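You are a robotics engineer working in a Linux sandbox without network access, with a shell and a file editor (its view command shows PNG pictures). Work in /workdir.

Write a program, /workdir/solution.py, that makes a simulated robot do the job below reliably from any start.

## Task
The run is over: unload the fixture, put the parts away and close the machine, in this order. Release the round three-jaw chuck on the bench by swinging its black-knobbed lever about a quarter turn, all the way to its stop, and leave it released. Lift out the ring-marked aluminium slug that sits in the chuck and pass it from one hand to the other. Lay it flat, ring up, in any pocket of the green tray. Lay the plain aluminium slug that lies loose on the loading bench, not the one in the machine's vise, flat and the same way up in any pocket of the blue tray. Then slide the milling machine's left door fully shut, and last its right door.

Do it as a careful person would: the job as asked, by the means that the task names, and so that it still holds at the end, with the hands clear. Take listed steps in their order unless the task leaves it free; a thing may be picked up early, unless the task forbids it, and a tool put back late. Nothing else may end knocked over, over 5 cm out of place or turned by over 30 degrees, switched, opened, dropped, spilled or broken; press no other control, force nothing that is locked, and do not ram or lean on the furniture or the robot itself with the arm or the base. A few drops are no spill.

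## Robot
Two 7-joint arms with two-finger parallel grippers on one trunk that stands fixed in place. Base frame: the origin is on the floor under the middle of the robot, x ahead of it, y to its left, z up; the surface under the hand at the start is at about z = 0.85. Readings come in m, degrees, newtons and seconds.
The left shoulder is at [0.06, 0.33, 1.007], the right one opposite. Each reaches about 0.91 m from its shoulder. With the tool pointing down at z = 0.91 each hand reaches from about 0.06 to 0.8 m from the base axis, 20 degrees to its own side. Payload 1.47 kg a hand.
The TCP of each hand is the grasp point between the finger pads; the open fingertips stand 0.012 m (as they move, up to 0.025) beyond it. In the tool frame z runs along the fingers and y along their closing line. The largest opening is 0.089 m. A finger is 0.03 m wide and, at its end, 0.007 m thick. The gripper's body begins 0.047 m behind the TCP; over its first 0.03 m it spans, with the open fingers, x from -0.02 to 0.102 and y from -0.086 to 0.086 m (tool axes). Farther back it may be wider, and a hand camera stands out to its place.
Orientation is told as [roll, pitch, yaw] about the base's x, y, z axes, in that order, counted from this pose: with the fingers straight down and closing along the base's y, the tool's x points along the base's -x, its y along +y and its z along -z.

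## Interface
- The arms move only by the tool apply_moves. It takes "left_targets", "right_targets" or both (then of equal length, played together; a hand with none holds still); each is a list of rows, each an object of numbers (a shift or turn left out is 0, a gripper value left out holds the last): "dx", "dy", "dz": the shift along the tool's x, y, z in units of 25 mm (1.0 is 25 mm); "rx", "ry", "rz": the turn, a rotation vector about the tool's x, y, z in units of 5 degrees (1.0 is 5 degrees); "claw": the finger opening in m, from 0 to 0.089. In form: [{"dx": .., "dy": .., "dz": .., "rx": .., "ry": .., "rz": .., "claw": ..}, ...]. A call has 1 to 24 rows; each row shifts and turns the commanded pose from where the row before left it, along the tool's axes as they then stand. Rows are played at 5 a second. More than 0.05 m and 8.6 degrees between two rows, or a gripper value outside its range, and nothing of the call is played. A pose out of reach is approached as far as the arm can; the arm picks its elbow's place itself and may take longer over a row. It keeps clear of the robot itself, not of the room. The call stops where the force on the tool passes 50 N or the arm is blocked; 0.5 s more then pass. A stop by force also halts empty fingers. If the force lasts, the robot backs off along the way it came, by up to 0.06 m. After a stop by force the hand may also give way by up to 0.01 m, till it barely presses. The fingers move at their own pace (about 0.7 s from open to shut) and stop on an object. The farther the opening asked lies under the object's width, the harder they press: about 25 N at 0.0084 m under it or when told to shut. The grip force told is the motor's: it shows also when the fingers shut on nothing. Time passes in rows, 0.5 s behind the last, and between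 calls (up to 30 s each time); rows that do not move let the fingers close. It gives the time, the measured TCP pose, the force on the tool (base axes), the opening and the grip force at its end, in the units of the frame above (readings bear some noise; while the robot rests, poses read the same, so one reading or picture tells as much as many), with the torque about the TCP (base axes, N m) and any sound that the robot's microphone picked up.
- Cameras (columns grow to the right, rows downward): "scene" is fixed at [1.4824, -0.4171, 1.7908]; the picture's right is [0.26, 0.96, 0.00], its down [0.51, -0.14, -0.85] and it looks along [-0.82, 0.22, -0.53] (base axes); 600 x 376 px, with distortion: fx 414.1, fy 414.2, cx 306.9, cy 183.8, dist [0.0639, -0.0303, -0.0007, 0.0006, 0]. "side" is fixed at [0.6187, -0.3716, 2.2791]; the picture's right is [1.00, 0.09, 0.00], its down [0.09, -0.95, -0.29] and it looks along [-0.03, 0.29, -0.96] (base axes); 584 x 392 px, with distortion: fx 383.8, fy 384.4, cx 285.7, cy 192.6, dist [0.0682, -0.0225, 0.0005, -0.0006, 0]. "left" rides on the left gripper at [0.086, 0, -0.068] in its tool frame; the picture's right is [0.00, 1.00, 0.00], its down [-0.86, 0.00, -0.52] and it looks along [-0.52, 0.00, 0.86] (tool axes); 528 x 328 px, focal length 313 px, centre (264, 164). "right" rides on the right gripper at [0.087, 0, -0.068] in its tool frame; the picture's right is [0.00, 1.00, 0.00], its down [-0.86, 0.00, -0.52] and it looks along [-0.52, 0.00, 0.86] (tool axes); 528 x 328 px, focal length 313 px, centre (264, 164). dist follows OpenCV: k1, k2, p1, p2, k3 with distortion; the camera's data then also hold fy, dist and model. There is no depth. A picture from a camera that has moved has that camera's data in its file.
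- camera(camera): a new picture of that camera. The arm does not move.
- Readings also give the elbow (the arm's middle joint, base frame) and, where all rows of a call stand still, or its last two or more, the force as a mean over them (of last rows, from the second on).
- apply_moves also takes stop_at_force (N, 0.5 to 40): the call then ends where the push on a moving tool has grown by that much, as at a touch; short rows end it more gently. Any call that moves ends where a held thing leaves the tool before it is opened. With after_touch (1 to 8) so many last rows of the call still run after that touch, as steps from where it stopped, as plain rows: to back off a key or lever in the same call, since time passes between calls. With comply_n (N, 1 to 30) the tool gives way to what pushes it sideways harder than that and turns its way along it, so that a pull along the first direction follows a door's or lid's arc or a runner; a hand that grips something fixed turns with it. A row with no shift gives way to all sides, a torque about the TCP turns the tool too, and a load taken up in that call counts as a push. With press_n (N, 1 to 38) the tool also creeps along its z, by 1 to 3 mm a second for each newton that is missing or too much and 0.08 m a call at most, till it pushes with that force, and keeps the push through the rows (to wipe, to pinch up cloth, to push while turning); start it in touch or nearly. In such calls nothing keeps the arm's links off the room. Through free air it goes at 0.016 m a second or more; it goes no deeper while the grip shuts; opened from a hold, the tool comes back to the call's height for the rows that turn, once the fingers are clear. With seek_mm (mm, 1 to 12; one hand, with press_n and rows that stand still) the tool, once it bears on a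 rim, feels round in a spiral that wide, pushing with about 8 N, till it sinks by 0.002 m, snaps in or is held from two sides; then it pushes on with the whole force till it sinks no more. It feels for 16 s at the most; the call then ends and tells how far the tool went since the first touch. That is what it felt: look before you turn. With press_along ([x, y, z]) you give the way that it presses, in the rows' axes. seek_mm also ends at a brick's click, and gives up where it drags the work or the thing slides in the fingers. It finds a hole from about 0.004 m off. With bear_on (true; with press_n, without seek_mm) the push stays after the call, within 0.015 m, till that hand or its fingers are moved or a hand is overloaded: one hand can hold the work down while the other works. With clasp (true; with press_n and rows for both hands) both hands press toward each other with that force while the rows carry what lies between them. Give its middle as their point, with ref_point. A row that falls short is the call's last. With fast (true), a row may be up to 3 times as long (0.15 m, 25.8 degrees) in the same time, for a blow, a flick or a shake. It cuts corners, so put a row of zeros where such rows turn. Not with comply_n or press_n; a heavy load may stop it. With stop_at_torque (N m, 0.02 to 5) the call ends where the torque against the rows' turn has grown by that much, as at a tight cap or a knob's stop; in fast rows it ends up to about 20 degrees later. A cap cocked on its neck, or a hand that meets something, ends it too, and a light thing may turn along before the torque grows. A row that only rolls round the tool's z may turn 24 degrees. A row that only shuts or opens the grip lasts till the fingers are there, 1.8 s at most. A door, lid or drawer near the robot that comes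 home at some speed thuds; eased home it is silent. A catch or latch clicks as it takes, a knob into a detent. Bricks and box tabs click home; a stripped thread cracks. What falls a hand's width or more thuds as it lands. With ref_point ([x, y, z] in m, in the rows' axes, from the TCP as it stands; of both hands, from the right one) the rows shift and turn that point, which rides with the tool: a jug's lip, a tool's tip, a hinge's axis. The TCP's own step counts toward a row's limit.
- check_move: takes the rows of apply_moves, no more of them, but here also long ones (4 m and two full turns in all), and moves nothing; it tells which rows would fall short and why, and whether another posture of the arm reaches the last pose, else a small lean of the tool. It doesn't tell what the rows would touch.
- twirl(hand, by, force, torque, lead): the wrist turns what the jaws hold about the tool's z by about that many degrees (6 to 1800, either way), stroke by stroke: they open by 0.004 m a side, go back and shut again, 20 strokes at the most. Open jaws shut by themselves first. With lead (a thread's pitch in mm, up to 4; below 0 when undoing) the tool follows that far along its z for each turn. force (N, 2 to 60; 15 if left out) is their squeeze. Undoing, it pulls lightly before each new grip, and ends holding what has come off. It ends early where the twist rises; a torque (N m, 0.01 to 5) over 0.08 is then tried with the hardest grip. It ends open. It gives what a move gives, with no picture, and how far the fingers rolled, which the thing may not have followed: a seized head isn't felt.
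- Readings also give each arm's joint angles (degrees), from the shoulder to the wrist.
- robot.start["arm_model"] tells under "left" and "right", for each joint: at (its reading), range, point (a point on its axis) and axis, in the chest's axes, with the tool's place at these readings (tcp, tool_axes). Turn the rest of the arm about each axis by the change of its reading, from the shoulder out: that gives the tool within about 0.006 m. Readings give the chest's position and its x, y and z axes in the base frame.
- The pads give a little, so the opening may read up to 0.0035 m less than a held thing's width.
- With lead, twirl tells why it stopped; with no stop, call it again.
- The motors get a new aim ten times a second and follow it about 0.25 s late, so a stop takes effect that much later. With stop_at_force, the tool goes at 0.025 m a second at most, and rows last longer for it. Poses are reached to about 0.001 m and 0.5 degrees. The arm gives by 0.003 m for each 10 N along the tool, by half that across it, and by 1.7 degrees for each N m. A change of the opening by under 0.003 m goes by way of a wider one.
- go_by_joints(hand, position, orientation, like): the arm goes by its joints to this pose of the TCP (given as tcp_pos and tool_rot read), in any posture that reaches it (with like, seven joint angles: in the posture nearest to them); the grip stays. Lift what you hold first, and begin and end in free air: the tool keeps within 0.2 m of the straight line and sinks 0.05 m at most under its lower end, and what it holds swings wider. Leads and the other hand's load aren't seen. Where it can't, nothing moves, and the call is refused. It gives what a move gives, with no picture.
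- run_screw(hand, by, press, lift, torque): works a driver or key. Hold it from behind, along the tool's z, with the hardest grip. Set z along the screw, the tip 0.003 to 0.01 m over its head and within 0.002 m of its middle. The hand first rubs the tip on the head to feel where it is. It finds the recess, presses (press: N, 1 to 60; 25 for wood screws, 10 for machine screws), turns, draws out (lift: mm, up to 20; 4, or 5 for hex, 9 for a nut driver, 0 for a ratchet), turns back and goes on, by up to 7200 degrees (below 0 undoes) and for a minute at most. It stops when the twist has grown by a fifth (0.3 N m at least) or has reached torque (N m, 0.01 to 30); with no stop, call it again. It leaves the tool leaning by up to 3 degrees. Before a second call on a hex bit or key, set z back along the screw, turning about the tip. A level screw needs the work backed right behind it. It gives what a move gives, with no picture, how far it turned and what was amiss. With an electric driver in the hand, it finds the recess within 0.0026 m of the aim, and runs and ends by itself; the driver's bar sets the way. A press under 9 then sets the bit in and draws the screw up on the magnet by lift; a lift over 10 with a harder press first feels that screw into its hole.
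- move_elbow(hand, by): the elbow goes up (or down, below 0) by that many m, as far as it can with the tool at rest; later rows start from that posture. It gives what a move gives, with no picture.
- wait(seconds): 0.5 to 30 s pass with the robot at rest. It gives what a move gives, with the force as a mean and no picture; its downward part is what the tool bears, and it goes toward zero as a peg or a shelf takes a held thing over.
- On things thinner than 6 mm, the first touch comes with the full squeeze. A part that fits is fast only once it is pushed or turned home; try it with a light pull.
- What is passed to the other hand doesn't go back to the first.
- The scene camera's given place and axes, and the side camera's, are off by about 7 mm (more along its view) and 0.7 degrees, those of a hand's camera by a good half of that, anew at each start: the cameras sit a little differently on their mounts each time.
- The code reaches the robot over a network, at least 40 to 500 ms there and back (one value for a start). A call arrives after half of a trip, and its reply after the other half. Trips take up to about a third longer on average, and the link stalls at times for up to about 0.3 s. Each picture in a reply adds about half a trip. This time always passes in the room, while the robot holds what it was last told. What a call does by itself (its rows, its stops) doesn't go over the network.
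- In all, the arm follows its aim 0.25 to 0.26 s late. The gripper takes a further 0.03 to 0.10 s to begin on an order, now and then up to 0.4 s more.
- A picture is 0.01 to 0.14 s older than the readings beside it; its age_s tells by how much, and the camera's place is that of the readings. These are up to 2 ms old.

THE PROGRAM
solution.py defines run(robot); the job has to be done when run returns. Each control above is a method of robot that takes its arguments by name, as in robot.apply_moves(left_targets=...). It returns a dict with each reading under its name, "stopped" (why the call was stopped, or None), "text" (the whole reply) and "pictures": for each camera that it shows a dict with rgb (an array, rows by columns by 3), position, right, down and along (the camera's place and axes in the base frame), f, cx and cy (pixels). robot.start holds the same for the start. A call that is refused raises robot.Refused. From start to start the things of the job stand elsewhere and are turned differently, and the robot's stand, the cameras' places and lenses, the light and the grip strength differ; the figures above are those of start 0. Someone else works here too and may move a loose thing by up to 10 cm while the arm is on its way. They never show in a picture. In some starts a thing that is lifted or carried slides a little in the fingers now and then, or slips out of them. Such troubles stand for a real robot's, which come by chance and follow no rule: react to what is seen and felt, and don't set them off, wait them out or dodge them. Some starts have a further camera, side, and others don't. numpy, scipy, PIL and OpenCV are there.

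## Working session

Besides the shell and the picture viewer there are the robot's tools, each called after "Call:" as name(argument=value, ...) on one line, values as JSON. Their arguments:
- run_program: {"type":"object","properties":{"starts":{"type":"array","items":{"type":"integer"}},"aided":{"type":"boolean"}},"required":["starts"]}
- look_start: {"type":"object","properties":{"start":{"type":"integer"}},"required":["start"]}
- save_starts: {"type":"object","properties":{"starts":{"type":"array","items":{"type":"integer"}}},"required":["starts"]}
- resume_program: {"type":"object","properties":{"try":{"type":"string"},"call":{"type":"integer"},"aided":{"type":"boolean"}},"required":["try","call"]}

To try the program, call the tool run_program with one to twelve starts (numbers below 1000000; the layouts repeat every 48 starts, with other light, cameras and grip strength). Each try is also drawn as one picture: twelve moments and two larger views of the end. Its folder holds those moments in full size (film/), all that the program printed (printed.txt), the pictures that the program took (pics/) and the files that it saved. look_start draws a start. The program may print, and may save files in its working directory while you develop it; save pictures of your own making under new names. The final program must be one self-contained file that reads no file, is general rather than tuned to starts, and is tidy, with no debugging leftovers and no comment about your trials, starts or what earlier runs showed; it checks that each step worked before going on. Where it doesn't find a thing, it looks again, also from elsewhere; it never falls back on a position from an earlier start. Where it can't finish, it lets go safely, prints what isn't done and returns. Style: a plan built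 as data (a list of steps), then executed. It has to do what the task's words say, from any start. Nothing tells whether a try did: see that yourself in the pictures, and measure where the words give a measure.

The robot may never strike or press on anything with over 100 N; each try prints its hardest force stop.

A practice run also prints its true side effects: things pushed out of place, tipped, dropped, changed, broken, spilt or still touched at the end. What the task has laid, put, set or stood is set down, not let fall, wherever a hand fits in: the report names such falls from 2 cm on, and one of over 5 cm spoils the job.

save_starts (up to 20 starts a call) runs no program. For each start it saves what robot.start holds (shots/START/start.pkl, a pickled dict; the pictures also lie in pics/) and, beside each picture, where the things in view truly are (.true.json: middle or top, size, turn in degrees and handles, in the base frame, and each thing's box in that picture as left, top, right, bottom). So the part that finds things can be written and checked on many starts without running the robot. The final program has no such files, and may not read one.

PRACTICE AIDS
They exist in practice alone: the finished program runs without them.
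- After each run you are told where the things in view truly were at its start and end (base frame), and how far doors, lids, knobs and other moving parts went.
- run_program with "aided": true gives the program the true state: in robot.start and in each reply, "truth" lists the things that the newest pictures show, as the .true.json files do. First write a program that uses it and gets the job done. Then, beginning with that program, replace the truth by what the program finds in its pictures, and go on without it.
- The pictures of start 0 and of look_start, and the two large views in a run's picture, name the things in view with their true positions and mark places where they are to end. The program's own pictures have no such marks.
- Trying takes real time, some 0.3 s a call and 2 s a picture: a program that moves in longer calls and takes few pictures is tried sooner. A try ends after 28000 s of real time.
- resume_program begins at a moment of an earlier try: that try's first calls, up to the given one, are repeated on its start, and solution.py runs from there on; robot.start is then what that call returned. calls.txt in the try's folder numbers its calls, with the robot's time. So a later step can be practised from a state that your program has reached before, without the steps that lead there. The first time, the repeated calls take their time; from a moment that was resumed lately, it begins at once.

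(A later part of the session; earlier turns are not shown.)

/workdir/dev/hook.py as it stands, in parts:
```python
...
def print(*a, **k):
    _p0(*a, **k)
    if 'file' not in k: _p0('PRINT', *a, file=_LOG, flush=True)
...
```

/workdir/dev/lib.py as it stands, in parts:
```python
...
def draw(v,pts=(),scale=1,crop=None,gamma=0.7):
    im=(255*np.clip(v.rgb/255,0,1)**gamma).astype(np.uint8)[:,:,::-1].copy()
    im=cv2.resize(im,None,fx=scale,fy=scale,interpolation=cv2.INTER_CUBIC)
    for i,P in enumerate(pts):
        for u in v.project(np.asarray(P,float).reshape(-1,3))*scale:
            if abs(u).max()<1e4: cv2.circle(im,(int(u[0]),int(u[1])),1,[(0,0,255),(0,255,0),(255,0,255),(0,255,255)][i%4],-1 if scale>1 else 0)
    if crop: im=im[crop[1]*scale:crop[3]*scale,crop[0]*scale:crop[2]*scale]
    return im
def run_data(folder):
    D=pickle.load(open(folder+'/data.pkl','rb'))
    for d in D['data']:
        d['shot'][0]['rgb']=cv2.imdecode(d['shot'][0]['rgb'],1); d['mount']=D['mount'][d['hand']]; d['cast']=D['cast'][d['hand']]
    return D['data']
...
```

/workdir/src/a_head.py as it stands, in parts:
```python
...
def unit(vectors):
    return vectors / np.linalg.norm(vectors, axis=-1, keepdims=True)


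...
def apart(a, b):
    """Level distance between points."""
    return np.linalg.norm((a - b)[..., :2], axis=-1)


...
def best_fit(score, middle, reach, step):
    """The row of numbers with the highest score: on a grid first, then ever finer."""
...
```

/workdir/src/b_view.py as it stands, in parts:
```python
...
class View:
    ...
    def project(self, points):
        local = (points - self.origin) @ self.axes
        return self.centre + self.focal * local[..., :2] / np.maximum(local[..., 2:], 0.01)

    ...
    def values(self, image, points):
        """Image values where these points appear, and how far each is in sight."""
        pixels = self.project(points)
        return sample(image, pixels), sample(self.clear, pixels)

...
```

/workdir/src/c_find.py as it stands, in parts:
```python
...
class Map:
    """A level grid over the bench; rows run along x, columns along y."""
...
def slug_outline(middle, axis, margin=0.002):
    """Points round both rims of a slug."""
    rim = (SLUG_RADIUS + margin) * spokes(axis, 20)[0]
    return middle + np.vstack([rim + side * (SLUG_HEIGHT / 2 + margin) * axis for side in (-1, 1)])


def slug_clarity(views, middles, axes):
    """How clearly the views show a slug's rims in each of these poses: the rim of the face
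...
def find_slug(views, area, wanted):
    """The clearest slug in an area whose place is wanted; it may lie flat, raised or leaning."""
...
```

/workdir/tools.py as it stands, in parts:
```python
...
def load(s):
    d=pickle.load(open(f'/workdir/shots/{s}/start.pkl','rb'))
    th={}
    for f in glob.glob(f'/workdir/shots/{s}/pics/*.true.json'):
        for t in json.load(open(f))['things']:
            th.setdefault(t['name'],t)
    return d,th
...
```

```bash
cd /workdir; cat src/f_job.py
```

```text
# --------------------------------------------------------------------------- the job

ATTEMPTS = 8
TILTS = (-35, 68)  # between these the hand's body stays off the bench
# The slug's middle in the tool frame, for each way of gripping it.
SHALLOW_GRIP = np.array([0, 0, 0.021])    # leaves the fingertips above a tray's rim
DEEP_GRIP = np.array([-0.006, 0, 0.012])  # keeps the fingers off the chuck's jaws
SIDE_GRIP = np.array([-0.001, 0, 0.012])
# The open hand as discs across the tool's z (x, y, z, radius): fingertips, knuckles, body and wrist.
HAND = np.array([(0, side * y, z, radius) for side in (-1, 1)
                 for y, z, radius in ((0.048, 0.012, 0.015), (0.068, -0.022, 0.015), (0.06, -0.05, 0.025))]
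                + [(0, 0, z, 0.045) for z in (-0.08, -0.13, -0.18, -0.23)] + [(*CAMERA_PLACE, 0.025)])
# Places to work at and to look from, for the left arm; the right arm mirrors them.
WORK_SPOTS = grid(np.arange(0.32, 0.72, 0.01), np.arange(-0.12, 0.36, 0.01), [0.0])
LOOKOUTS = grid((0.38, 0.62), (-0.15, 0.15, 0.42), [0.0])
DOOR_LOOKOUTS = ((0.58, 0.38), (0.53, 0.33), (0.55, 0.44), (0.58, 0.22), (0.54, 0.14), (0.58, 0.1))


class Part:
    """A slug of the job, with the place where it is believed to be."""

    def __init__(self, name, ringed):
        self.name, self.ringed, self.place = name, ringed, None


def cheapest(options, feasible, what):
    """Of options that each begin with their cost, the rest of the cheapest feasible one."""
    for _, *option in sorted(options, key=lambda option: option[0])[:400]:
        if feasible(*option):
            return option
    raise Setback(f"there is no {what} within reach")


class Job:
    def __init__(self, robot):
        self.readings = dict(robot.start)
        self.arms = {side: Arm(robot, side, self.readings) for side in ("left", "right")}
        self.parts = {"ring-marked": Part("ring-marked slug", True), "plain": Part("plain slug", False)}
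        self.room = Room()
        self.chuck, self.clamped, self.seam = None, None, None
        self.trays, self.handles = {}, {}
        self.snags = []  # slug places and hand azimuths at which a grip has failed

    # ----- looking

    def survey(self):
        """Learn how the cameras sit, and get a first idea of where things are."""
        views = []
        shots = {arm: [arm.picture()] for arm in self.arms.values()}
        for arm in self.arms.values():
            arm.park()
            shots[arm].append(arm.picture())
            arm.mount = fit_mount([arm.view(shot) for shot in shots[arm]])
            views += [arm.view(shot) for shot in shots[arm]]
        for view in views:
            self.room.update(view)
        self.chuck = find_chuck(views)
        self.trays = {colour: find_tray(views, colour) for colour in TRAY_HUES}
        plain = find_slug(views, Map(), lambda places: apart(places, self.chuck.middle) > 0.1)
        self.parts["plain"].place = plain.middle
        note("survey", self.chuck, self.trays, plain)

    def look_down(self, arm, place):
        view = arm.look_down(place)
        self.room.update(view)
        return view

    def search(self, arm, name, near, find, least):
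        """Find a thing from straight above. Where it is not seen, look from elsewhere."""
        for place in [near, *sorted(LOOKOUTS * (1, arm.sign, 1), key=lambda lookout: apart(lookout, near))]:
            view = self.look_down(arm, place)
            found = find(view)
            note("search", name, found)
            if found.clarity > least and apart(found.middle, place) > 0.06:
                view = self.look_down(arm, found.middle)
                found = find(view)
                note("search again", name, found)
            if found.clarity > least:
                return found, view
        raise Setback(f"the {name} is nowhere to be seen")

    def shows_ring(self, arm, slug, view):
        """Whether a slug's face bears the ring; against glare, a second look is taken from above."""
        note("ring", ring_clarity(view, slug))
        return ring_clarity(view, slug) > RING_SEEN or ring_clarity(arm.look_down(slug.middle), slug) > RING_SEEN

    # ----- chuck

    def release_chuck(self, side):
        """Swing the lever by its knob, loosely held, until its stop is felt."""
        arm = self.arms[side]
        self.chuck, view = self.search(arm, "chuck", self.chuck.middle, lambda view: find_chuck([view]), CHUCK_SEEN)
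        pivot = self.parts["ring-marked"].place = self.chuck.middle

        def locate_knob(view):
            place, contrast = find_knob(view, self.chuck)
            note("knob", place, contrast)
            if contrast < KNOB_SEEN:
                place, contrast = find_knob(arm.look_down((place + pivot) / 2), self.chuck)
            if contrast < KNOB_SEEN:
                raise Mishap("the lever's knob is not to be seen")
            return place

        knob = locate_knob(view)
        midway = arm.outward(pivot) + 45
        lead = midway + wrap(azimuth(knob - pivot) - midway, 180)
        arm.travel(at_height(knob, CARRY_HEIGHT), aim(lead))
        knob = locate_knob(arm.look())
        start, radius = azimuth(knob - pivot), apart(knob, pivot)
        self.clamped = start if self.clamped is None else self.clamped

        def arc(*angles):
            return [(at_height(pivot + radius * heading(start - angle), KNOB_MIDDLE + 0.012), aim(lead - angle))
                    for angle in angles]

        arm.go(at_height(knob, CARRY_HEIGHT), aim(lead))
        arm.claw(0.05)
        arm.go(*arc(0)[0], stop_at_force=8)
        arm.claw(2 * KNOB_RADIUS + 0.005)
        stopped = (arm.move(*arc(*range(5, 81, 5)), stop_at_force=20)
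                   or arm.move(*arc(*np.arange(81, 115, 1.5)), stop_at_force=12))
        felt = azimuth(arm.tcp - pivot)
        arm.claw(0.05)
        arm.withdraw()
        seen = azimuth(locate_knob(arm.look()) - pivot)
        note("swing", wrap(self.clamped - felt), wrap(self.clamped - seen), stopped)
        if not stopped or wrap(self.clamped - seen) < 75 or abs(wrap(seen - felt)) > 6:
            raise Mishap("the lever is not at its stop")

    # ----- taking and laying slugs

    def crowding(self, tcps, tool):
        """How far the low parts of an open hand would stand over things on the bench."""
        points, radii = tcps[..., None, :] + HAND[:, :3] @ tool.T, HAND[:, 3]
        heights = points[..., 2] - radii * np.hypot(*tool[:2, 2]) - BENCH
        return (self.room.lack(points, radii + 0.005) * np.clip((0.08 - heights) / 0.06, 0, 1)).max(-1)

    def locate(self, arm, part):
        """Find a slug from above and then from close by. Its axis points out of the face that belongs up."""
        other, = (each.place for each in self.parts.values() if each is not part)

        def wanted(places):
            return (places[..., 0] > BENCH_FRONT) & (apart(places, other) > min(0.13, apart(part.place, other) / 2))

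        slug, above = self.search(arm, part.name, part.place,
                                  lambda view: find_slug([view], Map(view.origin[:2], (0.24, 0.24)), wanted), SLUG_SEEN)
        part.place = slug.middle
        above.erase(slug_outline(slug.middle, slug.axis, 0.004))
        self.room.update(above)
        tools = [aim(arm.outward(slug.middle), tilt) for tilt in (0, -15, 15, 30, 45)]
        hovers = [(rank, slug.middle + 0.11 * tool[:, 2] / tool[2, 2], tool) for rank, tool in enumerate(tools)]
        arm.travel(*cheapest(hovers, arm.reaches, f"place above the {part.name}"))
        close = arm.look()
        slug = find_slug([close], Map(slug.middle[:2], (0.06, 0.06)), lambda places: apart(places, part.place) < 0.025)
        note("located", part.name, slug)
        if slug.clarity < SLUG_SEEN:
            raise Mishap(f"the {part.name} is no longer where it was seen")
        part.place = slug.middle
        if part.ringed and not self.shows_ring(arm, slug, close):
            return slug._replace(axis=-slug.axis)
        return slug

    def choose_grip(self, arm, slug):
        """A hand pose across a slug's diameter: as square to it as can be, clear of other things."""
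        seated = np.linalg.norm(slug.middle - self.chuck.middle) < 0.008
        outward, options = arm.outward(slug.middle), []
        for aside, tilt in grid(np.arange(-90, 91, 5), np.arange(TILTS[0], TILTS[1] - 5, 5)):
            towards = outward + aside
            tool = aim(towards, tilt)
            down = -slug.axis @ tool
            if abs(down[1]) > 0.1 or seated and abs(wrap(towards - self.chuck.jaw, 120)) > 2.5:
                continue
            swivel = np.degrees(np.arctan2(down[0], down[2]))
            tcp = slug.middle - tool @ (DEEP_GRIP if seated or abs(swivel) > 10 else SHALLOW_GRIP)
            lowest = tcp[2] + fingertip(2 * SLUG_RADIUS) * tool[2, 2] - 0.015 * abs(tool[2, 0])
            tcp += max(BENCH + 0.006 - lowest, 0) * Z
            snagged = sum(apart(place, slug.middle) < 0.015 and abs(wrap(towards - failed, 180)) < 35
                          for place, failed in self.snags)
            cost = abs(swivel) / 5 + abs(aside) / 90 + self.crowding(tcp, tool) / 0.005 + 4 * snagged
            options.append((cost, tcp, tool, towards, swivel))
        return cheapest(options, lambda tcp, tool, *_: arm.reaches(tcp, tool), "way to grip the slug")

    def take(self, arm, part):
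        """Pick a slug up so that it hangs level and the right way up under an upright hand."""
        slug = self.locate(arm, part)
        tcp, tool, towards, swivel = self.choose_grip(arm, slug)
        note("grip", tcp, towards - arm.outward(tcp), swivel, self.crowding(tcp, tool))
        arm.travel(at_height(tcp, max(CARRY_HEIGHT, tcp[2] + 0.06)), tool)
        self.snags.append((slug.middle, towards))
        arm.go(tcp, tool, stop_at_force=6)
        arm.grip(part.name, SLUG_RADIUS)
        self.snags.pop()
        arm.load, arm.offset, arm.swivel = part, (slug.middle - tcp) @ tool * (1, 0, 1), swivel
        arm.go(tcp + 0.02 * Z, tool, stop_at_force=15)
        arm.rise()
        arm.look_at_load()
        if abs(arm.swivel) > 12:
            raise Mishap(f"the {part.name} has to be set down and gripped anew")

    def set_down(self, arm):
        """Lay the held slug on bare bench close by, as nearly the right way up as the hand can bring it."""
        quarter = 90 * np.sign(arm.swivel) if abs(arm.swivel) > 110 else 0
        tilt = np.clip(quarter - arm.swivel, *TILTS)
        here, facing = arm.load.place, azimuth(arm.tool[:, 1]) + 90
        spots, options = WORK_SPOTS * (1, arm.sign, 1) + (BENCH + SLUG_RADIUS) * Z, []
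        for extra, tool in ((0, aim(facing, tilt)), (0.5, aim(arm.outward(here), tilt))):
            tcps = spots - tool @ arm.offset
            costs = extra + apart(spots, here) + 10 * (self.room.lack(spots, 0.055) + self.crowding(tcps, tool))
            options += zip(costs, spots, tcps, itertools.repeat(tool))
        _, tcp, tool = cheapest(options, lambda spot, tcp, tool: arm.reaches(spot, aim(arm.outward(spot)))
                                and arm.reaches(tcp, tool), "bare spot for the slug")
        note("set down", tcp, tilt)
        if apart(tcp, arm.tcp) < 0.03 and np.allclose(tool, arm.tool, atol=0.2):
            arm.go(at_height(tcp, arm.tcp[2]), tool)
        else:
            arm.rise()
            arm.travel(at_height(tcp, CARRY_HEIGHT), tool)
        if not arm.lower(BENCH):
            raise Mishap("no bench was felt under the slug")
        arm.withdraw()

    def clear_hands(self):
        """Park the hands, an empty one first; what they hold is set down."""
        for arm in sorted(self.arms.values(), key=lambda arm: arm.holding):
            if arm.holding:
                self.set_down(arm)
            elif not arm.parked:
                arm.withdraw()
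            arm.park()

    def meeting_place(self, giver, taker, near):
        """A bare spot that both hands reach, the frame in which the slug is offered there,
        and the pose in which the other hand waits to take it from the side."""
        spots, options = WORK_SPOTS[WORK_SPOTS[:, 1] < 0.125] + (BENCH + 0.07) * Z, []
        for yaw in (-25, -15, -5, 5):
            frame = turn(Z, yaw * giver.sign) @ turn(X, -30 * giver.sign)
            taking = frame @ aim(98 * giver.sign, 100)
            lack = np.max([self.room.lack(spots - behind * taking[:, 2], need)
                           for behind, need in ((0, 0.09), (0.075, 0.08), (0.14, 0.06))], axis=0)
            options += [(cost, spot, frame, spot - 0.12 * taking[:, 2] + 0.03 * Z, taking)
                        for cost, spot in zip(lack + 0.05 * apart(spots, near), spots)
                        if apart(spot, taker.shoulder) < 0.69]

        def feasible(spot, frame, waiting, taking):
            return (taker.reaches(spot + 0.015 * X, aim(taker.outward(spot)))
                    and giver.posture(*giver.bearing(spot + 0.015 * X, frame)) is not None
                    and taker.reaches(waiting, taking) and taker.reaches(spot, taking))

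        return cheapest(options, feasible, "place to pass the slug")

    def pass_slug(self, name, giving, taking):
        """Lift a slug with one hand and give it to the other, low over bare bench."""
        part, giver, taker = self.parts[name], self.arms[giving], self.arms[taking]
        between = np.array([0.62, 0.05 * taker.sign, 0])
        self.look_down(giver, between)
        self.take(giver, part)
        spot, frame, waiting, tool = self.meeting_place(giver, taker, between)
        note("spot", spot, azimuth(frame[:, 0]), self.room.lack(spot, 0.1))
        level = turn(Z, azimuth(frame[:, 0]))
        before = [(gap, *giver.bearing(spot + gap * heading(105 * giver.sign) + 0.04 * Z, level))
                  for gap in np.arange(0.06, 0.3, 0.01)]
        giver.travel(*cheapest(before, lambda tcp, tool: giver.reaches(tcp + 0.015 * X, tool), "way to the other hand"))
        taker.travel(waiting, tool)
        taker.claw(0.08)
        giver.go(*giver.bearing(spot, frame), step=0.02)
        giver.look_at_load()
        tcp = part.place - tool @ SIDE_GRIP
        taker.go(tcp - 0.06 * tool[:, 2], tool)
        taker.go(tcp, tool, stop_at_force=5)
        taker.grip(part.name, SLUG_RADIUS)
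        taker.load, taker.offset, taker.swivel = part, SIDE_GRIP, -100.0
        giver.release()
        if not taker.holding:
            raise Mishap(f"the {taker.side} hand did not keep the {part.name}")

    def stow(self, name, side, colour):
        """Lay a slug into the nearest pocket of a tray, and see that it lies there."""
        part, arm = self.parts[name], self.arms[side]
        tray, above = self.search(arm, f"{colour} tray", self.trays[colour].middle,
                                  lambda view: find_tray([view], colour), TRAY_SEEN)
        self.trays[colour] = tray
        self.take(arm, part)
        index, floor = cheapest([(apart(floor, part.place), index, floor) for index, floor in enumerate(pockets(tray))],
                                lambda _, floor: arm.reaches(floor + 0.03 * Z, aim(arm.outward(floor))), "pocket")
        frame = turn(Z, arm.outward(floor))
        tcp, tool = arm.bearing(floor - 0.03 * frame[:, 0], frame)
        arm.travel(at_height(tcp, CARRY_HEIGHT), tool)
        tray = fit_tray([above, arm.look_at_load()], colour, tray.middle, tray.yaw)
        note("tray", tray)
        if tray.clarity < TRAY_SEEN:
            raise Mishap(f"the {colour} tray is no longer where it was seen")
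        seat = pockets(tray)[index] + SLUG_HEIGHT / 2 * Z
        arm.go(*arm.bearing(seat + 0.03 * Z, frame), step=0.02)
        arm.look_at_load()
        arm.go(*arm.bearing(seat + 0.02 * Z, frame), stop_at_force=6)
        touched = arm.lower(arm.tcp[2] - 0.035)
        arm.look_at_load()
        note("depth", part.place - seat)
        if not touched or part.place[2] - seat[2] > 0.008:
            raise Mishap(f"the {part.name} does not sink into the pocket")
        arm.withdraw()
        view = arm.look()
        slug = find_slug([view], Map(seat[:2], (0.06, 0.06)), lambda places: apart(places, seat) < 0.025)
        ring_as_asked = not part.ringed or self.shows_ring(arm, slug, view)
        view.hide(slug_outline(slug.middle, slug.axis))
        tray = fit_tray([above, view], colour, tray.middle, tray.yaw)
        note("stowed", slug, slug.middle - seat, tray)
        flat = slug.clarity > SLUG_SEEN and slug.axis[2] == 1 and abs(slug.middle[2] - seat[2]) < 0.006
        if not (flat and ring_as_asked and tray.clarity > TRAY_SEEN and apart(slug.middle, pockets(tray)[index]) < 0.01):
            raise Mishap(f"the {part.name} does not lie as it should")

    # ----- doors

    def locate_handle(self, arm):
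        """Look for a door's handle from place after place, until two sightings agree."""
        sightings = []
        for x, y in DOOR_LOOKOUTS:
            poses = [(np.array([x, (y + 0.18 * aside) * arm.sign, 1.2]), aim(-20 * aside * arm.sign, 100))
                     for aside in (-1, 0, 1)]
            views = []
            for pose in poses:
                arm.go(*pose, step=0.04)
                views.append(arm.look())
            arm.go(*poses[0], step=0.04)
            place, clarity = find_handle(views, (0.88, y * arm.sign), (0.12, 0.2))
            note("handle", place, clarity)
            if clarity > HANDLE_SEEN and (self.seam is None or (place[1] - self.seam) * arm.sign > 0):
                for earlier in sightings:
                    if apart(earlier, place) < 0.015:
                        arm.park()
                        return (earlier + place) / 2
                sightings.append(place)
        raise Setback(f"the handle of the {arm.side} door is nowhere to be seen")

    def find_doors(self):
        """Find both handles; the doors meet midway between them."""
        self.handles = {side: self.locate_handle(arm) for side, arm in self.arms.items()}
        self.seam = np.mean([handle[1] for handle in self.handles.values()])

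    def shut_door(self, side):
        """Slide a door by its handle, loosely held, until its stop is felt where the doors meet."""
        arm = self.arms[side]
        handle = self.handles.pop(side) if side in self.handles else self.locate_handle(arm)
        inward = -arm.sign * Y
        shut = np.array([handle[0], self.seam, handle[2]]) - SHUT_HANDLE_GAP / 2 * inward

        def pose(place, back=0.0):
            tool = aim(arm.outward(place), 80)
            return place - (0.007 + back) * tool[:, 2], tool

        arm.travel(*pose(handle, 0.14))
        arm.command("move_elbow", hand=side, by=0.3)
        arm.claw(0.065)
        arm.go(*pose(handle, 0.05))
        arm.go(*pose(handle), stop_at_force=8)
        arm.grip("door handle", HANDLE_RADIUS)
        arm.claw(2 * HANDLE_RADIUS + 0.006)
        way = np.linspace(handle, shut - 0.012 * inward, 5)[1:]
        stopped = (any(arm.move(pose(place), step=0.025, stop_at_force=30) for place in way)
                   or arm.move(pose(shut + 0.04 * inward), step=0.003, stop_at_force=12))
        arm.grip("door handle", HANDLE_RADIUS)
        reached = self.handles[side] = at_height(arm.tcp + 0.007 * arm.tool[:, 2], HANDLE_GRIP)
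        note("door", side, reached - shut, stopped, arm.read("wrist_force"))
        arm.withdraw()
        arm.go(*pose(reached, 0.2))
        if not stopped or (shut - reached) @ inward > 0.012:
            raise Mishap(f"the {side} door is not fully shut")


PLAN = [
    ("look the bench over", Job.survey, ()),
    ("release the chuck", Job.release_chuck, ("left",)),
    ("pass the ring-marked slug from hand to hand", Job.pass_slug, ("ring-marked", "left", "right")),
    ("lay the ring-marked slug in the green tray", Job.stow, ("ring-marked", "right", "green")),
    ("lay the plain slug in the blue tray", Job.stow, ("plain", "left", "blue")),
    ("find the door handles", Job.find_doors, ()),
    ("shut the left door", Job.shut_door, ("left",)),
    ("shut the right door", Job.shut_door, ("right",)),
]


def run(robot):
    job = Job(robot)
    to_do = list(PLAN)

    def persist(action, recover=lambda: None):
        """Do an action; after a mishap, recover and do it again."""
        for _ in range(ATTEMPTS):
            try:
                return action()
            except (Mishap, robot.Refused) as mishap:
                trouble = str(mishap)
            print(f"Trying again: {trouble}.")
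            recover()
        raise Setback(trouble)

    def clear_hands():
        persist(job.clear_hands)

    try:
        for _, step, arguments in PLAN:
            persist(lambda: step(job, *arguments), clear_hands)
            to_do.pop(0)
            clear_hands()
        print("The job is done.")
    except Setback as reason:
        print(f"Stopped: {reason}. Not done: {'; '.join(name for name, _, _ in to_do) or 'clear the hands'}.")
        try:
            clear_hands()
        except Setback as reason:
            print(f"The hands are not clear: {reason}.")
```

```bash
cd /workdir; cat src/d_door.py src/e_arm.py; cat dev/hook.py dev/inject.py dev/lib.py dev/ed.py inj.sh; ls runs | tail -20
```

```text
# --------------------------------------------------------------------------- door handles

def handle_clarity(views, places):
    """How well views from one height show an upright chrome bar before a black stile at each
    place. Such a bar mirrors the room in bands that lie alike in all of the views."""
    line = places[:, None] * (1, 1, 0) + np.linspace(HANDLE_GRIP - 0.02, HANDLE_GRIP + 0.17, 24)[:, None] * Z
    looks, bands = [], []
    for view in views:
        aside = np.cross(Z, places - view.origin)[:, None]
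        aside *= HANDLE_RADIUS / np.linalg.norm(aside, axis=2, keepdims=True)
        sides = np.array([-aside, aside])
        rims = np.sqrt(np.abs(view.crossing(line + 0.95 * sides, sides, Z)[0])).mean((0, 2)) / 4
        backing = darkness([view], line + 1.5 * sides).max(0)
        shine = 1 - darkness([view], line + 0.5 * sides).max(0)
        looks.append((0.3 + rims) * (0.15 + backing) * shine)
        colours = np.mean([view.values(view.rgb, line + share * sides)[0] for share in (0.25, 0.45, 0.65)], 0)
        bands.append(colours - colours.mean(2, keepdims=True))
    shared = np.mean([(a * b).mean((2, 3)) for a, b in itertools.combinations(bands, 2)], 0)
    agreement = shared / (np.mean([(band ** 2).mean((2, 3)) for band in bands], 0) + 150)
    return np.mean(looks, 0) * np.maximum(agreement.min(0), 0)


def find_handle(views, near, reach):
    """The place of a door handle within this reach of a place, and how clearly it shows."""
    return best_fit(lambda rows: handle_clarity(views, rows), at_height(near, HANDLE_GRIP),
                    (*reach, 0), (0.005, 0.002, 1))


# --------------------------------------------------------------------------- arms

WIDE_OPEN = 0.088
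CARRY_HEIGHT = BENCH + 0.125  # of the TCP; a held slug then clears what lies on the bench
TOOL_AT_ZERO = np.diag([-1.0, 1.0, -1.0])


class Arm:
    """One arm: its readings, its kinematics, its moves and its camera."""

    def __init__(self, robot, side, readings):
        self.robot, self.side, self.readings = robot, side, readings
        self.sign = 1 if side == "left" else -1
        self.home = np.array([0.37, 0.34 * self.sign, 1.22]), aim(0, CAMERA_TILT)
        self.squeezing = False
        self.load, self.offset, self.swivel = None, np.zeros(3), 0.0  # the held part and its pose in the hand
        self.mount, self.cast = np.zeros(4), colour_cast(robot.start["pictures"][side])
        model = robot.start["arm_model"][side]
        chest, origin = np.array(robot.start["chest axes"]).T, np.array(robot.start["chest position"])
        self.model_joints, self.limits = np.array(model["at"]), np.array(model["range"], float)
        self.joint_points = np.array(model["point"]) @ chest.T + origin
        self.joint_axes = np.array(model["axis"]) @ chest.T
        self.model_tcp = chest @ model["tcp"] + origin
        self.model_tool = chest @ np.array(model["tool_axes"]).T
        self.shoulder = self.joint_points[0]

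    # ----- readings

    def read(self, name):
        return np.array(self.readings[f"{self.side}_{name}"], float)

    @property
    def tcp(self):
        return self.read("tcp_pos")

    @property
    def tool(self):
        return Rotation.from_euler("xyz", self.read("tool_rot"), degrees=True).as_matrix() @ TOOL_AT_ZERO

    @property
    def opening(self):
        return float(self.read("gripper_width"))

    @property
    def holding(self):
        return self.load is not None and self.pinches(SLUG_RADIUS)

    @property
    def parked(self):
        return np.linalg.norm(self.tcp - self.home[0]) < 0.01

    def pinches(self, radius):
        return abs(self.opening - 2 * radius) < 0.005

    # ----- kinematics

    def outward(self, place):
        """The azimuth from the shoulder to a place."""
        return azimuth(place - self.shoulder)

    def forward(self, joints):
        """TCP, tool axes, and each joint's point and axis at these joint angles."""
        turns = Rotation.from_rotvec(self.joint_axes * np.radians(joints - self.model_joints)[:, None]).as_matrix()
        spin, shift, points, axes = np.eye(3), np.zeros(3), [], []
        for matrix, point, axis in zip(turns, self.joint_points, self.joint_axes):
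            points.append(spin @ point + shift)
            axes.append(spin @ axis)
            shift, spin = shift + spin @ (point - matrix @ point), spin @ matrix
        return spin @ self.model_tcp + shift, spin @ self.model_tool, np.array(points), np.array(axes)

    def posture(self, tcp, tool):
        """Joint angles that reach a pose with the elbow up and a little bent, the forearm rolled
        by less than a quarter turn and the wrist well above the bench, or None."""
        low, high = self.limits[:, 0] + 5, self.limits[:, 1] - 5
        low[3], low[4], high[4] = 32, -95, 95
        for wrist in (60, -40):
            joints = np.array([-self.sign * self.outward(tcp), 20, 0, 90, 0, wrist, 0])
            for _ in range(30):
                place, axes, points, directions = self.forward(joints)
                error = np.r_[tcp - place, 0.3 * Rotation.from_matrix(tool @ axes.T).as_rotvec()]
                if np.linalg.norm(error) < 0.0005:
                    return joints if points[5, 2] > BENCH + 0.12 else None
                jacobian = np.vstack([np.cross(directions, place - points).T, 0.3 * directions.T])
                jacobian[:, 2] = 0
                change = jacobian.T @ np.linalg.solve(jacobian @ jacobian.T + 2e-4 * np.eye(6), error)
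                joints = np.clip(joints + np.degrees(change) * min(1, 0.4 / np.abs(change).max()), low, high)
        return None

    def reaches(self, tcp, tool):
        """Whether the arm reaches a pose near the bench, and the same at carrying height."""
        return all(self.posture(place, tool) is not None
                   for place in (at_height(tcp, max(tcp[2], CARRY_HEIGHT)), tcp))

    def bearing(self, middle, frame):
        """The pose that has the held slug at a place, upright in a frame whose x is the camera's side."""
        tool = frame @ aim(0, -self.swivel)
        return middle - tool @ self.offset, tool

    # ----- moves

    def command(self, control, **arguments):
        """Call a control of the robot and keep track of the load; tell why it was stopped, if it was."""
        self.readings.update(getattr(self.robot, control)(**arguments))
        if self.holding:
            self.load.place = self.tcp + self.tool @ self.offset
        elif self.load:
            lost, self.load = self.load, None
            lost.place = (lost.place + self.tcp) / 2
            raise Mishap(f"the {lost.name} left the {self.side} hand")
        return self.readings["stopped"]

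    def move(self, *poses, step=0.03, **options):
        """Straight lines through poses (TCP, tool axes); tell whether they were stopped."""
        rows, (tcp, tool) = [], (self.tcp, self.tool)
        for goal, goal_tool in poses:
            spin = Rotation.from_matrix(tool.T @ goal_tool).as_rotvec()
            count = int(np.ceil(max(np.linalg.norm(goal - tcp) / step, np.degrees(np.linalg.norm(spin)) / 8, 1)))
            for index in range(count):
                axes = tool @ Rotation.from_rotvec(spin * index / count).as_matrix()
                numbers = np.r_[axes.T @ (goal - tcp) / 0.025, np.degrees(spin) / 5] / count
                rows.append(dict(zip(("dx", "dy", "dz", "rx", "ry", "rz"), numbers.tolist())))
            tcp, tool = goal, goal_tool
        return any(self.command("apply_moves", **{f"{self.side}_targets": rows[first:first + 24]}, **options)
                   for first in range(0, len(rows), 24))

    def go(self, tcp, tool, **options):
        """A straight move that has to arrive."""
        if self.move((tcp, tool), **options):
            raise Mishap(f"the {self.side} hand was stopped on its way")
        if np.linalg.norm(self.tcp - tcp) > 0.012:
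            raise Mishap(f"the {self.side} hand fell short")

    def lower(self, z):
        """Slowly down towards this height until something is touched; tell whether it was."""
        return self.move((at_height(self.tcp, z), self.tool), step=0.0035, stop_at_force=4)

    def rise(self):
        if self.tcp[2] < CARRY_HEIGHT - 0.005:
            self.move((at_height(self.tcp, CARRY_HEIGHT), self.tool), step=0.02)

    def travel(self, tcp, tool, splits=3):
        """Through free air by the joints, in hops that stay close to the straight line; where the
        joints find no way, along the line itself."""
        goal, start, here = self.posture(tcp, tool), self.read("joint angles"), self.tcp
        if goal is None:
            raise Mishap(f"the {self.side} hand cannot reach {np.round(tcp, 2)}")
        shares = np.linspace(0, 1, 9)[:, None]
        path = np.array([self.forward(joints)[0] for joints in start + shares * (goal - start)])
        bulge = np.linalg.norm(path - (here + shares * (tcp - here)), axis=1).max()
        if splits and (bulge > (0.025 if self.load else 0.06) or path[:, 2].min() < min(here[2], tcp[2]) - 0.012):
            half = Rotation.from_rotvec(Rotation.from_matrix(self.tool.T @ tool).as_rotvec() / 2).as_matrix()
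            if self.posture((here + tcp) / 2, self.tool @ half) is not None:
                self.travel((here + tcp) / 2, self.tool @ half, splits - 1)
                return self.travel(tcp, tool, splits - 1)
        angles = Rotation.from_matrix(tool @ TOOL_AT_ZERO).as_euler("xyz", degrees=True)
        try:
            if self.command("go_by_joints", hand=self.side, position=tcp.tolist(), orientation=angles.tolist(),
                            like=goal.tolist()):
                raise Mishap(f"the {self.side} hand was stopped on its way")
        except self.robot.Refused:
            self.go(tcp, tool)

    def withdraw(self):
        """Let go and back out the way the fingers point."""
        self.release()
        if self.move((self.tcp - 0.06 * self.tool[:, 2], self.tool), stop_at_force=12):
            raise Mishap(f"the {self.side} hand was stopped while backing out")
        self.rise()

    def park(self):
        if not self.parked:
            self.travel(*self.home)

    # ----- fingers

    def claw(self, opening):
        self.squeezing = opening == 0
        if abs(self.opening - opening) > 0.002:
            self.command("apply_moves", **{f"{self.side}_targets": [{"claw": min(opening, WIDE_OPEN)}]})

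    def grip(self, name, radius):
        """Shut the fingers on a round thing."""
        self.claw(0)
        if not self.pinches(radius):
            raise Mishap(f"the {self.side} hand did not get hold of the {name}")

    def release(self):
        self.load = None
        if self.squeezing:
            self.claw(self.opening + 0.014)

    # ----- camera

    def picture(self):
        """A new picture with the latest pose, as View takes them."""
        return self.robot.camera(camera=self.side)["pictures"][self.side], self.tcp, self.tool, self.opening

    def view(self, shot):
        return View(*shot, self.mount, self.cast)

    def look(self):
        return self.view(self.picture())

    def look_down(self, place):
        """Take a picture from straight above a place, or as near to that as is in easy reach."""
        towards = self.outward(place)
        spot = self.shoulder + np.clip(apart(place, self.shoulder), 0.25, 0.72) * heading(towards)
        tool = aim(towards, CAMERA_TILT)
        self.travel(at_height(spot, BENCH + 0.32) - tool @ CAMERA_PLACE, tool)
        self.claw(WIDE_OPEN)
        return self.look()

    def look_at_load(self):
        """Measure how the slug lies in the fingers; give the view with the slug left out."""
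        view = self.look()
        offset, swivel, clarity = fit_held_slug(view, self.offset, self.swivel)
        note("held", self.tcp + self.tool @ offset, "offset", offset, swivel, clarity)
        if clarity < SLUG_SEEN:
            raise Mishap(f"the {self.load.name} cannot be made out in the {self.side} hand")
        self.offset, self.swivel, self.load.place = offset, swivel, self.tcp + self.tool @ offset
        view.hide(slug_outline(self.load.place, self.tool @ turn(Y, swivel) @ Z))
        return view


# ===== development hook (not part of the final program) =====
import sys as _sys, pickle as _pickle, traceback as _tb, time as _time
_LOG = open('log.txt', 'w'); _DATA = []; _KNOWN = {}; _STATE = {}
np.set_printoptions(precision=4, suppress=True, linewidth=250)
def _fmt(a):
    if isinstance(a, (float, np.floating)): return '%.3f' % a
    if isinstance(a, dict): return _fmt(list(a.values()))
    if isinstance(a, (tuple, list)): return '(' + ' '.join(_fmt(b) for b in a) + ')'
    return str(a)[:110]
def note(*a): print('*', *[_fmt(b) for b in a], file=_LOG, flush=True)
def _truth(r):
    t = r.get('truth') or []
    t = t['things'] if isinstance(t, dict) else t
    for x in t:
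        o = _KNOWN.get(x['name'])
        if o and 'top' in x and np.linalg.norm(np.subtract(x['top'], o['top'])) > 0.003:
            print('MOVED', x['name'], o['top'], o['yaw'], x['top'], x['yaw'], file=_LOG)
        _KNOWN[x['name']] = x
    return t
def _who(): return '<'.join(f.name for f in _tb.extract_stack()[::-1] if f.name not in ('_who', '_command', '_picture', 'command', 'look', 'move', 'persist', '<lambda>', 'run', '_run')).split('<<')[0].split('<_run')[0][:32]
_c0 = Arm.command
def _command(self, control, **k):
    try: return _c0(self, control, **k)
    finally:
        r = self.readings; _STATE['n'] = _STATE.get('n', 0) + 1
        print(_STATE['n'], _who(), self.side[0], 't', r['time_s'], self.tcp, 'F', r[self.side + '_wrist_force'], 'w', self.opening, 'q', [int(v) for v in self.read('joint angles')], (r['stopped'] or '')[:120], r.get('sound', ''), file=_LOG, flush=True)
Arm.command = _command
def _picture(self):
    r = self.robot.camera(camera=self.side); t = _truth(r); _STATE['n'] = _STATE.get('n', 0) + 1
    shot = (dict(r['pictures'][self.side]), self.tcp, self.tool, self.opening)
    _DATA.append(dict(tag=_who(), hand=self.side, shot=shot, truth=t, known=dict(_KNOWN), holding=self.holding))
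    print(_STATE['n'], 'pic', len(_DATA) - 1, *['%s %s tilt %s' % (x['name'][:5], x['centre'], x['tilt']) for x in t if 'slug' in x['name']], file=_LOG, flush=True)
    return shot
Arm.picture = _picture
_j0 = Job.__init__
def _jinit(self, robot):
    _j0(self, robot); _STATE['job'] = self; t = _truth(robot.start)
Job.__init__ = _jinit
_p0 = print
def print(*a, **k):
    _p0(*a, **k)
    if 'file' not in k: _p0('PRINT', *a, file=_LOG, flush=True)
_run = run
def run(robot):
    t0 = _time.process_time()
    try: _run(robot)
    finally:
        note('cpu', _time.process_time() - t0)
        j = _STATE['job']
        for d in _DATA:
            p = d['shot'][0]; p['rgb'] = cv2.imencode('.png', np.ascontiguousarray(p['rgb']))[1]
        _pickle.dump(dict(data=_DATA, mount={h: a.mount for h, a in j.arms.items()}, cast={h: a.cast for h, a in j.arms.items()}), open('data.pkl', 'wb'))

# ===== injected drops (development only) =====
del PLAN[5:]
ATTEMPTS = 14
_take = Job.take
_LEFT = {}
def _take_and_drop(self, arm, part):
    _take(self, arm, part)
    if 'rng' not in _STATE: _STATE['rng'] = np.random.default_rng(int(1e4 * _KNOWN['round aluminium slug']['centre'][0]) + SEED)
    rng = _STATE['rng']; key = (arm.side, part.name)
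    _LEFT.setdefault(key, DROPS)
    if _LEFT[key] == 0: return
    _LEFT[key] -= 1
    if key == ('left', 'ring-marked slug'): a, b = self.chuck.middle, np.array([[0.42, 0.05, 0], [0.68, -0.05, 0]][rng.integers(2)])
    elif key[0] == 'right': a, b = np.array([0.67, -0.08, 0]), self.trays['green'].middle
    else: a, b = _STATE.setdefault('p0', part.place.copy()), self.trays['blue'].middle
    for _ in range(300):
        p = at_height(a + rng.random() * (b - a) + rng.normal(0, 0.012, 3), CARRY_HEIGHT)
        if self.room.lack(p[None], 0.022)[0] > 0 and arm.reaches(p, aim(arm.outward(p))): break
    arm.travel(p, aim(arm.outward(p)))
    note('INJECTED DROP', p)
    arm.claw(0.075); arm.squeezing = True
Job.take = _take_and_drop
import sys,glob,pickle,json,numpy as np,cv2
sys.path.insert(0,'/workdir')
from tools import load,montage
from dev.base import rpy2R
np.set_printoptions(precision=2,suppress=True,linewidth=200)
exec(''.join(open(f).read() for f in sorted(glob.glob('/workdir/src/*.py'))))
MOUNT0=np.zeros(4)
def start_view(s,h,mount=MOUNT0,d=None):
    d=d or load(s)[0]
    return View(d['pictures'][h],np.array(d[h+'_tcp_pos']),rpy2R(d[h+'_tool_rot']),d[h+'_gripper_width'],mount,colour_cast(d['pictures'][h]))
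def draw(v,pts=(),scale=1,crop=None,gamma=0.7):
    im=(255*np.clip(v.rgb/255,0,1)**gamma).astype(np.uint8)[:,:,::-1].copy()
    im=cv2.resize(im,None,fx=scale,fy=scale,interpolation=cv2.INTER_CUBIC)
    for i,P in enumerate(pts):
        for u in v.project(np.asarray(P,float).reshape(-1,3))*scale:
            if abs(u).max()<1e4: cv2.circle(im,(int(u[0]),int(u[1])),1,[(0,0,255),(0,255,0),(255,0,255),(0,255,255)][i%4],-1 if scale>1 else 0)
    if crop: im=im[crop[1]*scale:crop[3]*scale,crop[0]*scale:crop[2]*scale]
    return im
def run_data(folder):
    D=pickle.load(open(folder+'/data.pkl','rb'))
    for d in D['data']:
        d['shot'][0]['rgb']=cv2.imdecode(d['shot'][0]['rgb'],1); d['mount']=D['mount'][d['hand']]; d['cast']=D['cast'][d['hand']]
    return D['data']
def V(d): return View(*d['shot'],d['mount'],d['cast'])
RING='ring-marked aluminium slug'; PLAIN='round aluminium slug'
def note(*a): pass
def sub(path, old, new):
    path = '/workdir/' + path
    s = open(path).read()
    assert s.count(old) == 1, (path, s.count(old), old)
    open(path, 'w').write(s.replace(old, new))
def between(path, a, b, new):
    path = '/workdir/' + path
    s = open(path).read()
    i = s.index(a); j = s.index(b, i)
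    open(path, 'w').write(s[:i] + new + s[j:])
#!/bin/sh
sed -n '/INJECTED/,$p' runs/$1/log.txt | grep -E '^\*|PRINT| pic |stopped' | grep -vE 'tray|^\* (ring|cpu)' | sed -e 's/stopped in row/SIR/; s/the force on the tool changed.*/TOUCH/; s/travel</t</g; s/<genexpr><//g; s/ring- /R/; s/ round .*//; s/, / /g; s/  */ /g; s/ q \[[^]]*\]//; s/ring-marked slug/R/; s/^[0-9]* pic/pic/; s/\[0\. 0\. 1\.\]/Z/; s/PRINT Trying again/!!/' | cut -c1-${W:-120} | awk '/^pic/{k=$3$4$5$7; if(k==last){printf "(%s) ",$2; next}; last=k} {print}'
014_start18
014_start33
015_start16
015_start22
015_start33
015_start36
015_start37
015_start44
016_start19
016_start20
016_start21
016_start23
016_start24
016_start25
016_start37
016_start44
017_start26
017_start27
017_start28
017_start38
```

```bash
cd /workdir; cat > dev/t8.py <<'EOF'
from dev.lib import *
ims=[]
for run,ids in (('017_start38',range(20,32)),('017_start28',range(24,42)),('017_start26',range(57,66))):
    D=run_data('runs/'+run)
    for i in ids:
        if i>=len(D): continue
        d=D[i]; t=[x for x in d['truth'] if x['name']==RING]
        if not t: continue
        t=t[0]; v=V(d); u=v.project(np.array(t['centre']))
        if not(20<u[0]<508 and 20<u[1]<308): continue
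        print(run,i,d['tag'],t['centre'],t['tilt'],t['yaw'],u, {k:t[k] for k in t if k not in('name','centre','tilt','yaw','box')} if len(ims)==0 else '')
        im=cv2.copyMakeBorder(draw(v),80,80,80,80,cv2.BORDER_CONSTANT)
        x,y=int(u[0])+80,int(u[1])+80
        ims.append(cv2.resize(im[y-70:y+70,x-70:x+70],None,fx=1.5,fy=1.5,interpolation=cv2.INTER_CUBIC))
while len(ims)%6: ims.append(ims[0]*0)
cv2.imwrite('v/a.png',np.vstack([np.hstack(ims[i:i+6]) for i in range(0,len(ims),6)]))
EOF
python -m dev.t8
```

```text
017_start38 20 look_down<shows_ring<locate<take [0.552, 0.303, 0.865] 180 -4.0 [261.9  168.89] {'size': [0.058, 0.058, 0.03], 'foot_top_z': [0.85, 0.88]}
017_start38 21 look_at_load<take<_take_and_drop [0.554, 0.301, 0.958] 180 -3.0 [258.04 280.67] 
017_start38 23 look_down<look_down<search<locat [0.61, 0.314, 0.879] 90 12.0 [267.11 167.65] 
017_start38 25 look_down<look_down<search<locat [0.61, 0.314, 0.879] 90 12.0 [373.7  196.73] 
017_start38 26 look_down<look_down<search<locat [0.61, 0.314, 0.879] 90 12.0 [255.28 291.57] 
017_start38 27 look_down<look_down<search<locat [0.61, 0.314, 0.879] 90 12.0 [ 92.79 233.32] 
017_start28 24 look_at_load<take<_take_and_drop [0.609, 0.154, 0.956] 178 89.0 [268.09 273.23] 
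017_start28 26 look_down<look_down<search<locat [0.568, 0.235, 0.879] 90 162.0 [270.94 168.66] 
017_start28 27 look_down<look_down<search<locat [0.568, 0.235, 0.879] 90 162.0 [194.77 247.46] 
017_start28 28 look_down<look_down<search<locat [0.568, 0.235, 0.879] 90 162.0 [451.66 251.35] 
017_start28 29 locate<take<_take_and_drop<pass_ [0.568, 0.235, 0.879] 90 162.0 [419.68 176.84] 
017_start28 31 look_down<look_down<search<locat [0.568, 0.235, 0.879] 90 162.0 [396.04 216.88] 
017_start28 36 look_down<look_down<search<locat [0.568, 0.235, 0.879] 90 162.0 [196.15 247.33] 
017_start28 37 look_down<look_down<search<locat [0.568, 0.235, 0.879] 90 162.0 [448.18 251.93] 
017_start28 39 look_down<look_down<search<locat [0.568, 0.235, 0.879] 90 162.0 [86.67 35.55] 
017_start26 57 look_at_load<take<_take_and_drop [0.53, -0.256, 0.957] 180 -102.0 [261.32 276.73] 
017_start26 58 look_down<look_down<search<stow [0.427, -0.115, 0.879] 90 -40.0 [100.8   84.64] 
017_start26 59 look_down<look_down<search<locat [0.427, -0.115, 0.879] 90 -40.0 [265.06 173.56] 
017_start26 60 look_down<look_down<search<locat [0.427, -0.115, 0.879] 90 -40.0 [253.92 105.23] 
```

View /workdir/v/a.png

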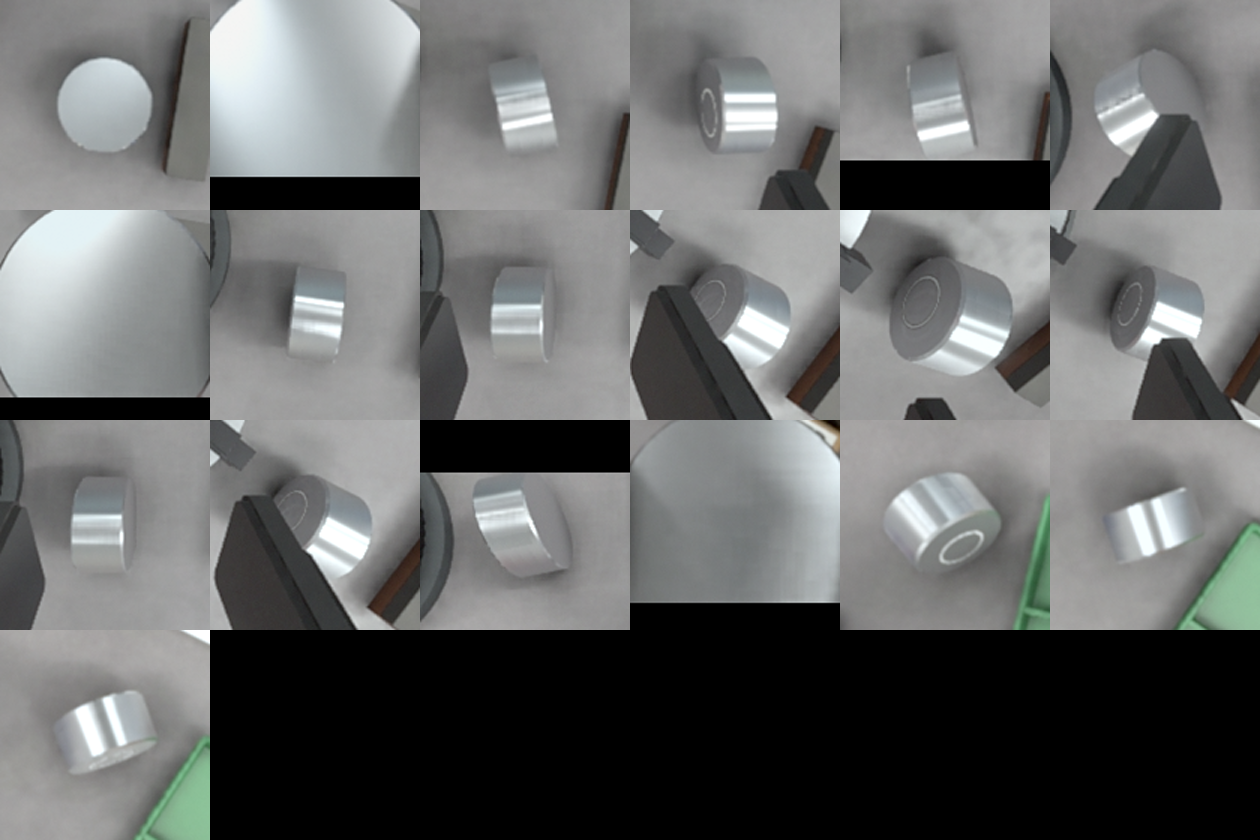

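```bash
cd /workdir; cat dev/t6.py; cat > dev/mkset.py <<'EOF'
from dev.lib import *
S=[]
for f in sorted(glob.glob('runs/01[4-9]_*')+glob.glob('runs/0[2-9]*')):
    try: D=run_data(f)
    except Exception as e: continue
    for i,d in enumerate(D):
        if not d['truth'] or d['holding']: continue
        if not ('locat' in d['tag'] or d['tag'].startswith('stow')) or 'handle' in d['tag']: continue
        v=V(d)
        for t in d['truth']:
            if t['name'] not in (RING,PLAIN): continue
            c=np.array(t['centre'])
            if v.values(v.grey,slug_outline(c,Z))[1].mean()<0.7: continue
            if apart(c,v.origin)>0.2: continue
            kind='side' if 70<t['tilt']<110 else 'lean' if 6<t['tilt']<174 else 'flat'
            S.append(dict(run=f[5:],i=i,d=d,t=t,kind=kind,close=not d['tag'].startswith('look_down')))
import collections
print(collections.Counter((s['kind'],s['close']) for s in S))
for s in S:
    if s['kind']=='lean': print(s['run'],s['i'],s['close'],s['t']['centre'],s['t']['tilt'])
pickle.dump(S,open('dev/set.pkl','wb'))
EOF
python -m dev.mkset; nproc; grep -h MOVED runs/01[4-6]*/log.txt | grep -v slug | cut -c1-120 | head
```

```text
# general slug finder on stored pictures
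from dev.lib import *
import time
for f in sys.argv[1:]:
    D=run_data(f)
    for i,d in enumerate(D):
        if d['holding'] or not any(k in d['tag'] for k in ('locate','lay<','stow','search')) or 'pick' in d['tag']: continue
        v=V(d); T=[d['known'][n] for n in (RING,PLAIN)]
        under=v.origin+v.axes[:,2]*(0.88-v.origin[2])/v.axes[2,2]
        t=min(T,key=lambda t:apart(np.array(t['centre']),under)); c=np.array(t['centre'])
        t0=time.time(); area=Map(under[:2],(0.25,0.25))
        s=find_slug([v],area,lambda p:True*np.ones(p.shape[:2])); dt=time.time()-t0
        o=find_slug([v],area,lambda p:(apart(p,np.array(T[0]['centre']))>0.04)&(apart(p,np.array(T[1]['centre']))>0.04))
        print(f[5:],i,t['name'][:4],'h%.2f'%(v.origin[2]-.85),'z',c[2],'tilt',t['tilt'],'| err',(s.middle-c)*1000,'lean %.0f cl %.2f ring %.2f | false %.2f'%(np.degrees(np.arccos(s.axis[2])),s.clarity,ring_clarity(v,s),o.clarity),'%.1fs'%dt)
Counter({('flat', True): 132, ('flat', False): 118, ('side', False): 10, ('lean', False): 6, ('lean', True): 3, ('side', True): 1})
017_start26 16 False [0.649, 0.354, 0.927] 22
017_start26 17 True [0.649, 0.354, 0.927] 22
017_start26 18 False [0.649, 0.354, 0.927] 22
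017_start26 24 False [0.643, 0.338, 0.928] 26
017_start26 26 False [0.643, 0.338, 0.928] 26
017_start26 27 False [0.643, 0.338, 0.928] 26
017_start26 28 True [0.643, 0.338, 0.928] 26
017_start26 45 False [0.491, -0.199, 0.873] 18
017_start26 46 True [0.491, -0.199, 0.873] 18
2
MOVED raw tray [0.345, -0.024, 0.855] 176.0 [0.346, -0.021, 0.855] 176.0
```

```bash
cd /workdir; cat > dev/t9.py <<'EOF'
from dev.lib import *
S=pickle.load(open('dev/set.pkl','rb'))
ims=[]
for s in S:
    if s['kind']!='lean': continue
    v=V(s['d']); c=np.array(s['t']['centre']); u=v.project(c)
    # best pose at the true centre
    row,cl=best_fit(lambda r: slug_clarity([v],c+r[:,:3],unit(Z+np.tan(np.radians(r[:,3:]))@np.array([X,Y]))),np.zeros(5),(0.002,0.002,0.0,36,36),(0.001,0.001,1,3,3))
    ax=unit(Z+np.tan(np.radians(row[3:]))@np.array([X,Y]))
    f=find_slug([v],Map(c[:2],(0.06,0.06)),lambda p:apart(p,c)<0.025)
    print(s['run'],s['i'],s['t']['tilt'],'ideal %.2f lean %.0f'%(cl,np.degrees(np.arccos(ax[2]))),row[:3]*1000,'| found %.2f'%f.clarity,(f.middle-c)*1000,np.degrees(np.arccos(f.axis[2])).round())
    im=cv2.copyMakeBorder(draw(v,[slug_outline(c+row[:3],ax,0)]),150,150,150,150,cv2.BORDER_CONSTANT)
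    x,y=int(u[0])+150,int(u[1])+150; r=110 if s['close'] else 65
    ims.append(cv2.resize(im[y-r:y+r,x-r:x+r],(260,260),interpolation=cv2.INTER_CUBIC))
while len(ims)%5: ims.append(ims[0]*0)
cv2.imwrite('v/a.png',np.vstack([np.hstack(ims[i:i+5]) for i in range(0,len(ims),5)]))
EOF
python -m dev.t9
```

```text
017_start26 16 22 ideal 1.54 lean 22 [-0.88  1.    0.  ] | found 1.56 [-0.79  0.8   2.26] 22.0
017_start26 17 22 ideal 1.34 lean 23 [1. 0. 0.] | found 0.70 [-25.08  -9.84 -49.27] 7.0
017_start26 18 22 ideal 1.38 lean 16 [-1. -1.  0.] | found 1.37 [-4.09 -0.52  0.02] 0.0
017_start26 24 26 ideal 1.03 lean 27 [-0.5  1.   0. ] | found 0.86 [-0.4   0.9  -3.65] 21.0
017_start26 26 26 ideal 1.11 lean 27 [-0.37  0.37  0.  ] | found 0.88 [  7.63  -9.57 -24.23] 11.0
017_start26 27 26 ideal 1.16 lean 26 [0.   0.63 0.  ] | found 1.09 [-0.09  0.51  1.16] 22.0
017_start26 28 26 ideal 1.20 lean 27 [-0.13  0.13  0.  ] | found 1.00 [ -6.48   2.59 -12.14] 0.0
017_start26 45 18 ideal 1.38 lean 15 [ 0.   -1.25  0.  ] | found 1.37 [5.77 0.91 1.5 ] 16.0
017_start26 46 18 ideal 1.19 lean 21 [-0.63  0.25  0.  ] | found 1.23 [0.56 1.12 2.63] 22.0
```

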